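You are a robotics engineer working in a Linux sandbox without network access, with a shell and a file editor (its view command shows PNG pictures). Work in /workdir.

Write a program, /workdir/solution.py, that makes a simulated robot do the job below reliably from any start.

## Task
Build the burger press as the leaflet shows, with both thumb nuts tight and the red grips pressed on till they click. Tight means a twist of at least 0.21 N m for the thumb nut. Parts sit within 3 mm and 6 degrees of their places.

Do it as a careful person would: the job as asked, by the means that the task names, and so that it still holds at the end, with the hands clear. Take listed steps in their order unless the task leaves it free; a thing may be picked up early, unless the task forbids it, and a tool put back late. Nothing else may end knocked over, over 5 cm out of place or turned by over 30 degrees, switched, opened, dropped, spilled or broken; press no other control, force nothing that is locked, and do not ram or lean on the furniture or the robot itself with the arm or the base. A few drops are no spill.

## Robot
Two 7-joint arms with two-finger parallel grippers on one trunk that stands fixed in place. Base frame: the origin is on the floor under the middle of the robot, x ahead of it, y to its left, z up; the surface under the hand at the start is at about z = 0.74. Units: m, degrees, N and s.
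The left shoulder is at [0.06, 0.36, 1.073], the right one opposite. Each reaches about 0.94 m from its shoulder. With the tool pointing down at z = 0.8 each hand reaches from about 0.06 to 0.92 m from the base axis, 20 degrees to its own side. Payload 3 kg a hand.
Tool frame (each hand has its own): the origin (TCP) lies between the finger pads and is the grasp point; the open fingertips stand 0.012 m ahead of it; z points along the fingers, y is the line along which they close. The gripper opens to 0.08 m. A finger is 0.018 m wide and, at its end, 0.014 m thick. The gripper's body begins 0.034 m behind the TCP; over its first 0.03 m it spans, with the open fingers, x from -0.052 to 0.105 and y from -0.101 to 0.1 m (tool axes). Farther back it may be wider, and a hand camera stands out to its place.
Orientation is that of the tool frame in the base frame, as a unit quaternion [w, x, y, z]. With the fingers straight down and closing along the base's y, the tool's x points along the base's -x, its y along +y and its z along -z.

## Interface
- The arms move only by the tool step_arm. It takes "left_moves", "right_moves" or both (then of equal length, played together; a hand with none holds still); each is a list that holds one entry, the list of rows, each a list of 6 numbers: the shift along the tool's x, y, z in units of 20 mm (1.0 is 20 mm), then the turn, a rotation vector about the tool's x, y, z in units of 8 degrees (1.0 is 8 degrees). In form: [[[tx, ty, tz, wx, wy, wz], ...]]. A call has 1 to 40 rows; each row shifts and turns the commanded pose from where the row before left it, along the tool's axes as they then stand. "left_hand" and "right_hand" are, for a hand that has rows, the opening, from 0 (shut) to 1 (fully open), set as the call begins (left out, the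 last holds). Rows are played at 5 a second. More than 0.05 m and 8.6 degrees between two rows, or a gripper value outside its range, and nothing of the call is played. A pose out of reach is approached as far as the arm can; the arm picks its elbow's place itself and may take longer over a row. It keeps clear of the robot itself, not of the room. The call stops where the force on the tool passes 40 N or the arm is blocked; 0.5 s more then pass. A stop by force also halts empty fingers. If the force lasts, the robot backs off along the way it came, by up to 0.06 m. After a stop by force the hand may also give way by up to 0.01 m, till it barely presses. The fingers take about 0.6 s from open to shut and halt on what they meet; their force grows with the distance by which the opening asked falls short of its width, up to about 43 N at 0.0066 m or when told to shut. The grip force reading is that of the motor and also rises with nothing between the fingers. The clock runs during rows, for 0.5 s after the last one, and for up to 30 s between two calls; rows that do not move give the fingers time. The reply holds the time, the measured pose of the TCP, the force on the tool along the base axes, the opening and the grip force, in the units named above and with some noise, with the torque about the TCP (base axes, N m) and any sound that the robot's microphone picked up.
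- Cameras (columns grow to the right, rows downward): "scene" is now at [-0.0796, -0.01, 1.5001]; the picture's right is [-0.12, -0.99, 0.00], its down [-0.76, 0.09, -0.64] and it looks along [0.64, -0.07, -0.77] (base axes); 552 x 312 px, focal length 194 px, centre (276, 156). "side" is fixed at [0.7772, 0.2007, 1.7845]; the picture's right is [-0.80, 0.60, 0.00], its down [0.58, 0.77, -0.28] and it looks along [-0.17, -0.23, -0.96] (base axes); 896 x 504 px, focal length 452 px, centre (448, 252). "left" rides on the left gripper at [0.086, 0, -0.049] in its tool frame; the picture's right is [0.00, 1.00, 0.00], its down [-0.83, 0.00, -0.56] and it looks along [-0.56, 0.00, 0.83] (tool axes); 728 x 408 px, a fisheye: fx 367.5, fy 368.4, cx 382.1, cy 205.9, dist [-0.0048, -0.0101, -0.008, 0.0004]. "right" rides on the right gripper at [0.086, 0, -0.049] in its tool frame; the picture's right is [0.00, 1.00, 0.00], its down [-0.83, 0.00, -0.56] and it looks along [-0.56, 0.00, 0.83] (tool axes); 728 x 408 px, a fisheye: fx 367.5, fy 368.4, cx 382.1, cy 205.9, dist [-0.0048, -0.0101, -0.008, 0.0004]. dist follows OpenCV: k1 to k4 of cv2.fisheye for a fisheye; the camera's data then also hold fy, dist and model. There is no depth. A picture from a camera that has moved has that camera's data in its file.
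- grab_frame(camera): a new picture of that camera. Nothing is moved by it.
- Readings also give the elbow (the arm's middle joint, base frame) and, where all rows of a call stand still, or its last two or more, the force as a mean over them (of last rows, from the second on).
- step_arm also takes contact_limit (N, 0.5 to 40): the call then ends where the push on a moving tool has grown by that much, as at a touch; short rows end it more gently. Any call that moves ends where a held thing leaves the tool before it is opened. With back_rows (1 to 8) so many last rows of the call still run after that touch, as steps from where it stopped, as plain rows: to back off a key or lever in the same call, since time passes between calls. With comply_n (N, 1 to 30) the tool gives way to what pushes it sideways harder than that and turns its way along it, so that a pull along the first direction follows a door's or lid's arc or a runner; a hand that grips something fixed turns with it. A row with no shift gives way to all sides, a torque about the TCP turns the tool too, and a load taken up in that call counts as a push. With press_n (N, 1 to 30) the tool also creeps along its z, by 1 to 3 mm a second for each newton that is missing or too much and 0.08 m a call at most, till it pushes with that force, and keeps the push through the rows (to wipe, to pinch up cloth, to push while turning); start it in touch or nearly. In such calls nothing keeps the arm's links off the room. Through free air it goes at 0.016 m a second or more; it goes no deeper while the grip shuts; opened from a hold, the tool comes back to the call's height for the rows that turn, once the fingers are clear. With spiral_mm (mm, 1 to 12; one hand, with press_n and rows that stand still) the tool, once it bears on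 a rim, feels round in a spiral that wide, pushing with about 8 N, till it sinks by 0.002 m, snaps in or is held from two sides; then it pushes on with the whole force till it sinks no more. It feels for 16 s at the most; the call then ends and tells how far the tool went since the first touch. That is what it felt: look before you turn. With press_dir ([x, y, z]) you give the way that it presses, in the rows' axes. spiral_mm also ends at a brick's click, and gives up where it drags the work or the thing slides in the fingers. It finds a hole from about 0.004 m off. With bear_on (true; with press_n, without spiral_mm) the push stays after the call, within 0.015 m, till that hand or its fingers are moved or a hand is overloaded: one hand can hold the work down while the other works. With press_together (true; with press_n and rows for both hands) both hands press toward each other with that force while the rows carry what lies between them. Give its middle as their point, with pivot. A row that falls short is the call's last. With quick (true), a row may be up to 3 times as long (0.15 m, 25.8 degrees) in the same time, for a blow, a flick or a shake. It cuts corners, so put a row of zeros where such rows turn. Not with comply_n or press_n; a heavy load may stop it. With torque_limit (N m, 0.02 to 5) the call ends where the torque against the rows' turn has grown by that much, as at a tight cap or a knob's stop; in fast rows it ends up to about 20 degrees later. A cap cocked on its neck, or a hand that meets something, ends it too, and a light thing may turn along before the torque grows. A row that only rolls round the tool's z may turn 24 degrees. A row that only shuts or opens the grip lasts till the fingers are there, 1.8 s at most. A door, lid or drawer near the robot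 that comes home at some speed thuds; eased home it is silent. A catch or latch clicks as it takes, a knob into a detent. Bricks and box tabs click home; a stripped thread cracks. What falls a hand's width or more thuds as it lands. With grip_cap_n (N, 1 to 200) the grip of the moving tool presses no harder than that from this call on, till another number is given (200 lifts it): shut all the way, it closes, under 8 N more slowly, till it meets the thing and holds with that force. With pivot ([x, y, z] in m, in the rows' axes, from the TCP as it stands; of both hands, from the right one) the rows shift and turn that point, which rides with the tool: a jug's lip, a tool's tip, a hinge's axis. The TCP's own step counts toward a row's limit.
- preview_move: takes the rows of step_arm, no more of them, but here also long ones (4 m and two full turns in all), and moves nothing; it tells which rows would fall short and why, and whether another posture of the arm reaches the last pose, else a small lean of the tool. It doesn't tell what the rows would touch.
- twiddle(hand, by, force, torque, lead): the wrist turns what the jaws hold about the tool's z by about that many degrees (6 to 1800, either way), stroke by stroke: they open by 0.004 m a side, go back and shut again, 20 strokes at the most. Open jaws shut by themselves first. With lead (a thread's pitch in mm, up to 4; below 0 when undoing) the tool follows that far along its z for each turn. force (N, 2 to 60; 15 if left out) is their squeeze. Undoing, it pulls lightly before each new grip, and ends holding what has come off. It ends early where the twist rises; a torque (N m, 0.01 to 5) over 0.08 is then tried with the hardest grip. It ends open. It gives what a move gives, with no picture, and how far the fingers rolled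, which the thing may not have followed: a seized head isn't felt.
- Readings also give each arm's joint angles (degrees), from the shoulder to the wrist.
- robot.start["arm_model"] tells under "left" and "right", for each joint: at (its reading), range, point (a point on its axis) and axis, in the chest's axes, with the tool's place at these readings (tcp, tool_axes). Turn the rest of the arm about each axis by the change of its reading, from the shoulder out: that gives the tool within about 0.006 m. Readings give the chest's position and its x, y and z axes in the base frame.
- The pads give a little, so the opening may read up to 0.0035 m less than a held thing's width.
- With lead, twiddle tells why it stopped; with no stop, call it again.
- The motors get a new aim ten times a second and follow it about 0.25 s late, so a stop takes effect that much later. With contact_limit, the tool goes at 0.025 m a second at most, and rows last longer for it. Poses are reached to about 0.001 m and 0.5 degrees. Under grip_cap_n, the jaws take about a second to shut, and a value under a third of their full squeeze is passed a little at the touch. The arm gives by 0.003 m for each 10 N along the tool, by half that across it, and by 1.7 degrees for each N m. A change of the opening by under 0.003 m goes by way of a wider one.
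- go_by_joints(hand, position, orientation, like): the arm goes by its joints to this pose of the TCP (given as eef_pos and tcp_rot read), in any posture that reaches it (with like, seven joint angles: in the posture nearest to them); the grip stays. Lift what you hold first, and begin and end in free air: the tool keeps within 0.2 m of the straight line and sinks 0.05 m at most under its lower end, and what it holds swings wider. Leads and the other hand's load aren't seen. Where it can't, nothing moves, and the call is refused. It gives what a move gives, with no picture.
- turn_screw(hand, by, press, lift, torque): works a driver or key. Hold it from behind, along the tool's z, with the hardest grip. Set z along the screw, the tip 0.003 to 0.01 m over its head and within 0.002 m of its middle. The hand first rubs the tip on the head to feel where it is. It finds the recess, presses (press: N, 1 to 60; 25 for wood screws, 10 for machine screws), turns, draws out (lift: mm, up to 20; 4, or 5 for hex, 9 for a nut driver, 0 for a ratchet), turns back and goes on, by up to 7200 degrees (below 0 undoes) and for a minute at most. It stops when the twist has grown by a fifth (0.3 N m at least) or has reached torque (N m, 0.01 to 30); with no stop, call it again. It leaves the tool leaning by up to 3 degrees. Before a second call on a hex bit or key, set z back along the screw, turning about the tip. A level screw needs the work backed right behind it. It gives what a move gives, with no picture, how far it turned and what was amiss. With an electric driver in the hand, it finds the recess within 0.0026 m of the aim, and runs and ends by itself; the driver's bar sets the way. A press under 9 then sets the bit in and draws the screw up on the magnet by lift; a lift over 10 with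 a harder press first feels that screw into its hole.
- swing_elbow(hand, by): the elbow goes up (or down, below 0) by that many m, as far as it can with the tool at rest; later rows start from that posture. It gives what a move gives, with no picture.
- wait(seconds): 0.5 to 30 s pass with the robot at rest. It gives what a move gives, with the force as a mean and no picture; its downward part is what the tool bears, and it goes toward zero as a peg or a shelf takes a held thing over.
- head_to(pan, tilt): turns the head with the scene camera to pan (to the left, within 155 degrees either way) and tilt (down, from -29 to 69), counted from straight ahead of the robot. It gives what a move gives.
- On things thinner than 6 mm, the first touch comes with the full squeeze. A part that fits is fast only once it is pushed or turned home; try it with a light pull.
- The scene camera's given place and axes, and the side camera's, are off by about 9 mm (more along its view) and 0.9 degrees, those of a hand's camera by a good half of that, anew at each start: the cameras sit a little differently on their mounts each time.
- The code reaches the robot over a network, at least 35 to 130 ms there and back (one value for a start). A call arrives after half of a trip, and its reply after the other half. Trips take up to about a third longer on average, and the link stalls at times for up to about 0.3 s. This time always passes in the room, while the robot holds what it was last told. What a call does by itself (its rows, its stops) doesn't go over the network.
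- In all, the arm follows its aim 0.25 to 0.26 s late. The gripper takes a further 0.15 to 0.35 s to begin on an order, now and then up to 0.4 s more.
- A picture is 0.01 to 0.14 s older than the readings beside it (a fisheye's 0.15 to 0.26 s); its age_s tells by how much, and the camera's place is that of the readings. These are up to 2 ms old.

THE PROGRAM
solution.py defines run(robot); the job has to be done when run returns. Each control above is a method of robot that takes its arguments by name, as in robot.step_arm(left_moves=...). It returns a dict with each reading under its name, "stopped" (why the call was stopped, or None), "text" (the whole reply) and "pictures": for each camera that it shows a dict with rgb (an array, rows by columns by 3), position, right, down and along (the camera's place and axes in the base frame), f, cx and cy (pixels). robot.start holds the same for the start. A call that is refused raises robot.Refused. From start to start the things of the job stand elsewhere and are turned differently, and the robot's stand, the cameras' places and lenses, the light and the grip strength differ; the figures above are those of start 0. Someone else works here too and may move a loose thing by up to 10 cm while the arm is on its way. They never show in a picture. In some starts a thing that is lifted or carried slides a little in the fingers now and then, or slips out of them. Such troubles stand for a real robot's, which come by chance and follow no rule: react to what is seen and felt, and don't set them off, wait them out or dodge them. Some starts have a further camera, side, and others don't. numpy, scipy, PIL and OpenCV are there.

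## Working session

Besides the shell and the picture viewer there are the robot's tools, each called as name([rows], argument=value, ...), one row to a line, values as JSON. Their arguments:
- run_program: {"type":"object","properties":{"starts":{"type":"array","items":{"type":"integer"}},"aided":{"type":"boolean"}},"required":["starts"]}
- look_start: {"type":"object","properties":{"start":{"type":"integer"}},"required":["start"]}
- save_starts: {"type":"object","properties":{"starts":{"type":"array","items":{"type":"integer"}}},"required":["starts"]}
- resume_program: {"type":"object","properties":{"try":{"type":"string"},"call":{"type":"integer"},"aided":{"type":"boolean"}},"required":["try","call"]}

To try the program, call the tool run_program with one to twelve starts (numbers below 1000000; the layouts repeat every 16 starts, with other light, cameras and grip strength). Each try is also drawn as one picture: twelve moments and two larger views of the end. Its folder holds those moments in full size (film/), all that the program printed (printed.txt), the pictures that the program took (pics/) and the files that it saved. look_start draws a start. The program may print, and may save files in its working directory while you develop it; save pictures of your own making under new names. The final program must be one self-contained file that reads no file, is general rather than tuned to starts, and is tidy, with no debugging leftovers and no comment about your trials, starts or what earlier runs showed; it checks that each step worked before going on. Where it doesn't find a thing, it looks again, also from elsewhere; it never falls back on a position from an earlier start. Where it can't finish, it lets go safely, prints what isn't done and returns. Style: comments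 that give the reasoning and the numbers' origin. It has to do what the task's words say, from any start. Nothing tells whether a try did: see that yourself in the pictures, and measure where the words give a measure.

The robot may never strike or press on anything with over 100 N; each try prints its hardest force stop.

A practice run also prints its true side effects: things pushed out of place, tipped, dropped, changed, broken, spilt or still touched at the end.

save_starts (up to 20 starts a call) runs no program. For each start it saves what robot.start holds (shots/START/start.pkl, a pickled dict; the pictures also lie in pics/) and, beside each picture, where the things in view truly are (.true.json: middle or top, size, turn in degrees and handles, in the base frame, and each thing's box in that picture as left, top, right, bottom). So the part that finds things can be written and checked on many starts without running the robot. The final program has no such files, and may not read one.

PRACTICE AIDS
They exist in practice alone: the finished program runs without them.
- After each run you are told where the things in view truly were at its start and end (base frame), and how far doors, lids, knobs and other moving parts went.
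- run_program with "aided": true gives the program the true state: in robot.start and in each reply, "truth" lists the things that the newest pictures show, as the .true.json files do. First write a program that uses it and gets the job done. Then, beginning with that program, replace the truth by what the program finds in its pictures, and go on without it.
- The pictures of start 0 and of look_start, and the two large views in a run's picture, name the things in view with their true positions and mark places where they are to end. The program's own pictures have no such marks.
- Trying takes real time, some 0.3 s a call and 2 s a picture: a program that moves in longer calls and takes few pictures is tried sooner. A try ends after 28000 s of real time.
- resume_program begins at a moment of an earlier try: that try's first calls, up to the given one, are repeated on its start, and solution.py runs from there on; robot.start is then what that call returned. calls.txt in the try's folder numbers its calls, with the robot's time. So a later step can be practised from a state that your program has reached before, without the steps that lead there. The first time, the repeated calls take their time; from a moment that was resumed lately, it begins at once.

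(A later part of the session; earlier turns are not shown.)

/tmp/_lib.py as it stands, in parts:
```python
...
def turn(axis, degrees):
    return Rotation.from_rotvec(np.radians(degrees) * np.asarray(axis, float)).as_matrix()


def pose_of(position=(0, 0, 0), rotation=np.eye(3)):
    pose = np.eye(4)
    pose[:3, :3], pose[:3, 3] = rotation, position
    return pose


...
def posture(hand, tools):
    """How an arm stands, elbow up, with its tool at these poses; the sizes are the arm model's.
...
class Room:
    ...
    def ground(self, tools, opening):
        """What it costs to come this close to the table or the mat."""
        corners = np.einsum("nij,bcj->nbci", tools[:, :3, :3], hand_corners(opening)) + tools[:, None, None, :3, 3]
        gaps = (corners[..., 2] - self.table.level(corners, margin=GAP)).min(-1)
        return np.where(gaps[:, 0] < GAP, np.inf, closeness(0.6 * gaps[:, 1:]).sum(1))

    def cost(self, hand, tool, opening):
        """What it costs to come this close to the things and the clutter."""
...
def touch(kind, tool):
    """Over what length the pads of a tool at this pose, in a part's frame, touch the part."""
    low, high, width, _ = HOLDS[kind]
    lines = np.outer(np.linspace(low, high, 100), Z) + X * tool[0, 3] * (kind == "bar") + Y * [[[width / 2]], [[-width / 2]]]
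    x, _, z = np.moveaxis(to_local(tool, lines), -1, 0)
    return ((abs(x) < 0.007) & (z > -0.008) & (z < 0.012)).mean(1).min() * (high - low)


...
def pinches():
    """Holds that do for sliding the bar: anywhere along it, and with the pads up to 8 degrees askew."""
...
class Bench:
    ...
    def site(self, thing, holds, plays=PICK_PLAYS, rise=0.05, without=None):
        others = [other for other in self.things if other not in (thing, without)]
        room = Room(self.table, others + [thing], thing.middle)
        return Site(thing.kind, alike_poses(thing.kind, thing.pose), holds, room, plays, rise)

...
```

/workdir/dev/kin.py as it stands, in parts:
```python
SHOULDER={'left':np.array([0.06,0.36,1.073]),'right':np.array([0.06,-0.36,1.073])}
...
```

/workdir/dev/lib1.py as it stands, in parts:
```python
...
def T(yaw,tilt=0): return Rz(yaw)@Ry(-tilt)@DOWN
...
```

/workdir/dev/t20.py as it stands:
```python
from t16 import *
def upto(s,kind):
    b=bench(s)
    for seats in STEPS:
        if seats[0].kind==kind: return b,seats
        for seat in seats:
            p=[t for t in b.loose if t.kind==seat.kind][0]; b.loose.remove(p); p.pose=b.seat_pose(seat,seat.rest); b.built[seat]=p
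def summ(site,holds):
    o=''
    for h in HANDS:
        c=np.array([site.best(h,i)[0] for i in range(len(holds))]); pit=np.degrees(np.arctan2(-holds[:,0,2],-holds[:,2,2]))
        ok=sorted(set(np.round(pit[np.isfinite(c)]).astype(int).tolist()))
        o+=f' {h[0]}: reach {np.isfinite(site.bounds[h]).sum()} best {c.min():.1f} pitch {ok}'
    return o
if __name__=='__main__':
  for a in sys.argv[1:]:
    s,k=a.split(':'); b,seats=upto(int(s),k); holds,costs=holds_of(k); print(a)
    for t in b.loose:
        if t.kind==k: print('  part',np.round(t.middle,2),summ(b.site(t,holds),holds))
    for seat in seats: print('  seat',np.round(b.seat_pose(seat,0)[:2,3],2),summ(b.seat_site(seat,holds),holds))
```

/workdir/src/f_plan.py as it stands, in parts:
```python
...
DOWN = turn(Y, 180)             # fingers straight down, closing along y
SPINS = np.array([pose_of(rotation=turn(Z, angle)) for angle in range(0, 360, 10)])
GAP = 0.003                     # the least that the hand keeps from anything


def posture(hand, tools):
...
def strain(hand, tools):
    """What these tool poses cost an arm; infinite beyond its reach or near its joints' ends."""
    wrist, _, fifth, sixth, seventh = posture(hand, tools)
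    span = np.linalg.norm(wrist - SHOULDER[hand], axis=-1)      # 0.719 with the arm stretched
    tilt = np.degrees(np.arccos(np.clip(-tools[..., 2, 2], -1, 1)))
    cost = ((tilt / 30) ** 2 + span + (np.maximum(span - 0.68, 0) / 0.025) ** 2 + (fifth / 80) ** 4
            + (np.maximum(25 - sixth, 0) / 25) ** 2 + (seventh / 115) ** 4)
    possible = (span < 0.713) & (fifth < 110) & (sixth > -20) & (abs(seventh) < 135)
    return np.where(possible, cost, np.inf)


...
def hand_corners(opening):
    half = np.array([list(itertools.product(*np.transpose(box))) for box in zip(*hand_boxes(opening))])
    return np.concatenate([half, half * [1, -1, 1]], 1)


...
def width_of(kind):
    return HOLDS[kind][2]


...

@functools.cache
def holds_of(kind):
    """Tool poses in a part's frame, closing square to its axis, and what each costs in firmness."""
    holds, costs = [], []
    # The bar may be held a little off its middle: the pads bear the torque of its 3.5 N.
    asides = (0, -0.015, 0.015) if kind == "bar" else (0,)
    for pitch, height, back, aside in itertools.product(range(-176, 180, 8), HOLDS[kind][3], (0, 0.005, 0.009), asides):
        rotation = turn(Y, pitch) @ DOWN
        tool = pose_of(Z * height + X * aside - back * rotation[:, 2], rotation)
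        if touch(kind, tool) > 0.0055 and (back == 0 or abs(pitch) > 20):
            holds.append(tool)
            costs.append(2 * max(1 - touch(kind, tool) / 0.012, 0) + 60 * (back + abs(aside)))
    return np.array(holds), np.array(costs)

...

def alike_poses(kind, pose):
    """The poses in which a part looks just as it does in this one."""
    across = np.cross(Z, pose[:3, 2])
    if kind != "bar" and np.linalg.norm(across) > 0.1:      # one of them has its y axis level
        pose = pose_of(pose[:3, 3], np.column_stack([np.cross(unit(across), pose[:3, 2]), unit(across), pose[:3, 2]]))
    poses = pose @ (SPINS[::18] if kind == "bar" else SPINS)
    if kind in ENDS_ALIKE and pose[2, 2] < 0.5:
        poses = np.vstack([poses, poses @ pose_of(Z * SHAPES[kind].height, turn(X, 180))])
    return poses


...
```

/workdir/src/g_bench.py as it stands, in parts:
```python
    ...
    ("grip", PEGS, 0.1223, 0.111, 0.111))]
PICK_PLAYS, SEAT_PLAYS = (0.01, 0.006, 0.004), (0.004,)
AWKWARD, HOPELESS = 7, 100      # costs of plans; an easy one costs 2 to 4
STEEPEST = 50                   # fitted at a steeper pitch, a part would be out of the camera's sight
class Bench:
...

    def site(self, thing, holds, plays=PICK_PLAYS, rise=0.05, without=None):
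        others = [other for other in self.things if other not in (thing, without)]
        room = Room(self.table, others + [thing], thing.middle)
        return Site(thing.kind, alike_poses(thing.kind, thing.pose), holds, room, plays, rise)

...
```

```bash
cd /workdir/dev; cat > t21.py <<'E'
from t20 import *
b,seats=upto(28,'bar'); bar=[t for t in b.loose if t.kind=='bar'][0]; print(bar.middle)
holds,costs=pinches(); S=b.site(bar,holds); T=S.tools
sp=np.linalg.norm(posture('right',T)[0]-SHOULDER['right'],axis=-1); G=S.room.ground(T.reshape(-1,4,4),.038).reshape(sp.shape)
sp[~np.isfinite(G)]=9
for i in np.argsort(sp.ravel())[:10]:
    i=np.unravel_index(i,sp.shape); t=T[i]; print(round(sp[i],4),np.round(t[:3,3],3),np.round(t[:3,2],2),np.round(posture('right',t)[4]),round(S.room.cost('right',t,.038),1),round(touch('bar',holds[i[0]]),4))
E
python3 t21.py
```

```text
[ 0.86823552 -0.07011819  0.75600104]
0.7177 [ 0.87  -0.195  0.77 ] [ 0.1   0.41 -0.91] 127.0 8.2 0.0034
0.7177 [ 0.87  -0.195  0.77 ] [ 0.1   0.41 -0.91] -53.0 8.2 0.0034
0.7194 [ 0.87  -0.195  0.77 ] [ 0.09  0.53 -0.84] 122.0 8.2 0.0035
0.7202 [ 0.87 -0.17  0.77] [ 0.1   0.41 -0.91] 130.0 8.0 0.0034
0.7202 [ 0.87 -0.17  0.77] [ 0.1   0.41 -0.91] -50.0 8.0 0.0034
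0.7215 [ 0.87 -0.17  0.77] [ 0.09  0.53 -0.84] 124.0 8.2 0.0035
0.7233 [ 0.87  -0.195  0.768] [ 0.12  0.   -0.99] -34.0 1.0 0.0043
0.7233 [ 0.87  -0.195  0.768] [ 0.12  0.   -0.99] 146.0 1.0 0.0043
0.7238 [ 0.87  -0.145  0.77 ] [ 0.1   0.41 -0.91] 132.0 7.9 0.0034
0.7238 [ 0.87  -0.145  0.77 ] [ 0.1   0.41 -0.91] -48.0 7.9 0.0034
```

```bash
cd /workdir; python3 - <<'E'
p='/workdir/src/f_plan.py'; s=open(p).read()
i=s.index("@functools.cache\ndef pinches"); j=s.index("def alike_poses")
s=s[:i]+'''@functools.cache
def pinches():
    """Holds that do for sliding the bar: anywhere along it, even with the pads a little askew."""
    holds, tips = [], hand_corners(width_of("bar") + 2 * PLAYS[-1])[0]
    for pitch, roll, aside in itertools.product(range(-24, 25, 8), (-10, -8, -5, 0, 5, 8, 10), np.linspace(-0.135, 0.135, 11)):
        rotation = turn(X, roll) @ turn(Y, pitch) @ DOWN
        holds.append(pose_of((aside, 0, GAP + 0.0004 - (tips @ rotation[2]).min()), rotation))
    holds, touches = np.array(holds), np.array([touch("bar", tool) for tool in holds])
    costs = 5 * (1 - touches / 0.012) + 15 * abs(holds[:, 0, 3])
    return holds[touches > 0.002], costs[touches > 0.002]


'''+s[j:]
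s=s.replace("span < 0.713","span < 0.715")
s=s.replace("GAP = 0.003                     # the least that the hand keeps from anything\n","GAP = 0.003                     # the least that the hand keeps from anything\nPLAYS = (0.01, 0.006, 0.004)    # between an open finger and the part, the more the better\n")
open(p,'w').write(s)
p='/workdir/src/g_bench.py'; s=open(p).read()
s=s.replace("PICK_PLAYS, SEAT_PLAYS = (0.01, 0.006, 0.004), (0.004,)\n","").replace("plays=PICK_PLAYS","plays=PLAYS").replace("SEAT_PLAYS","PLAYS[-1:]")
open(p,'w').write(s)
E
cd dev; python3 t21.py | head -5;  python3 t16.py 28
```

```text
[ 0.86823552 -0.07011819  0.75600104]
0.7125 [ 0.871 -0.205  0.769] [ 0.17  0.   -0.98] -34.0 inf 0.0023
0.7125 [ 0.871 -0.205  0.769] [ 0.17  0.   -0.98] 146.0 inf 0.0023
0.7136 [ 0.871 -0.205  0.77 ] [ 0.13  0.28 -0.95] -48.0 1.3 0.0025
0.7136 [ 0.871 -0.205  0.77 ] [ 0.13  0.28 -0.95] 132.0 1.3 0.0025
L12 DI RI PL TU BA r20.0n[@0.83,-0.11,0] r8.7[@0.83,-0.20,0] NU GR 33s
```

```bash
cd /workdir; df -h . | tail -1; du -sh runs; ls runs/007_start1/pics | head -6; ls runs/007_start1/pics | wc -l; head -c 600 runs/007_start1/calls.txt; grep -h -o "stopped.*" runs/00[5678]_start1/log.txt | cut -c1-260 | sed 's/row [0-9]*/row N/' | sort | uniq -c; grep -h spiral runs/00[567]_start1/log.txt | cut -c100-420 | head -3;  grep -h -i heard runs/008_start1/log.txt | cut -c100-400 | head -2
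```

```text
/dev/vda        252G  2.3G   79G   3% /
680M	runs
000_left.json
000_left.png
000_right.json
000_right.png
000_scene.json
000_scene.png
88
1 1.1 s step_arm
2 3.3 s step_arm
3 4.4 s step_arm
4 5.5 s wait
5 5.5 s grab_frame
6 7.0 s step_arm
7 8.8 s step_arm
8 10.1 s step_arm
9 12.1 s step_arm
10 13.5 s step_arm
11 14.5 s wait
12 14.6 s grab_frame
13 16.8 s step_arm
14 18.6 s step_arm
15 19.9 s step_arm
16 21.0 s wait
17 21.0 s grab_frame
18 21.9 s step_arm
19 24.1 s step_arm
20 25.3 s step_arm
21 26.3 s wait
22 26.4 s grab_frame
23 27.7 s step_arm
24 29.4 s step_arm
25 30.8 s step_arm
26 32.9 s step_arm
27 34.1 s step_arm
28 35.1 s wait
29 35.2 s grab_frame
30 37.2 s step_arm
31 38.8 s step_arm
32 40.1 s step_arm
33 41.2 s wait
34       1 stopped in row N (left hand): it sank and bears again, or is held from two sides; the commanded pose is now the measured one
      6 stopped in row N (left hand): the force on the tool changed by as much as was asked; the commanded pose now lies on the row's line, as far along as the tool got
     18 stopped in row N (right hand): the force on the tool changed by as much as was asked; the commanded pose now lies on the row's line, as far along as the tool got
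      2 stopped in row N (right hand): the force on the tool passed its limit at 40 N (the readings are from after the stop); the commanded pose is now the measured one
      1 stopped: the grip shut on nothing
      1 stopped: the twist at the wrist rose to the torque asked for
w 0.0002 0.2 j7 -40.3 the right tool went since the first touch: [-0.0011, 0.002, 0.0001] | stops so far: 2, the hardest at 40 N | stopped in row 3 (right hand): the force on the tool passed its limit at 40 N (the readings are from after the stop); the commanded pose is now the measured one
] w 0.0514 43.0 j7 -8.3 the left tool went since the first touch: [-0.0021, 0.0006, -0.0026] | stops so far: 2, the hardest at 40 N | stopped in row 3 (left hand): it sank and bears again, or is held from two sides; the commanded pose is now the measured one
w 0.0347 43.4 j7 -73.3 heard: snap | stopped in row 9 (right hand): the force on the tool changed by as much as was asked; the commanded pose now lies on the row's line, as far along as the tool got
```

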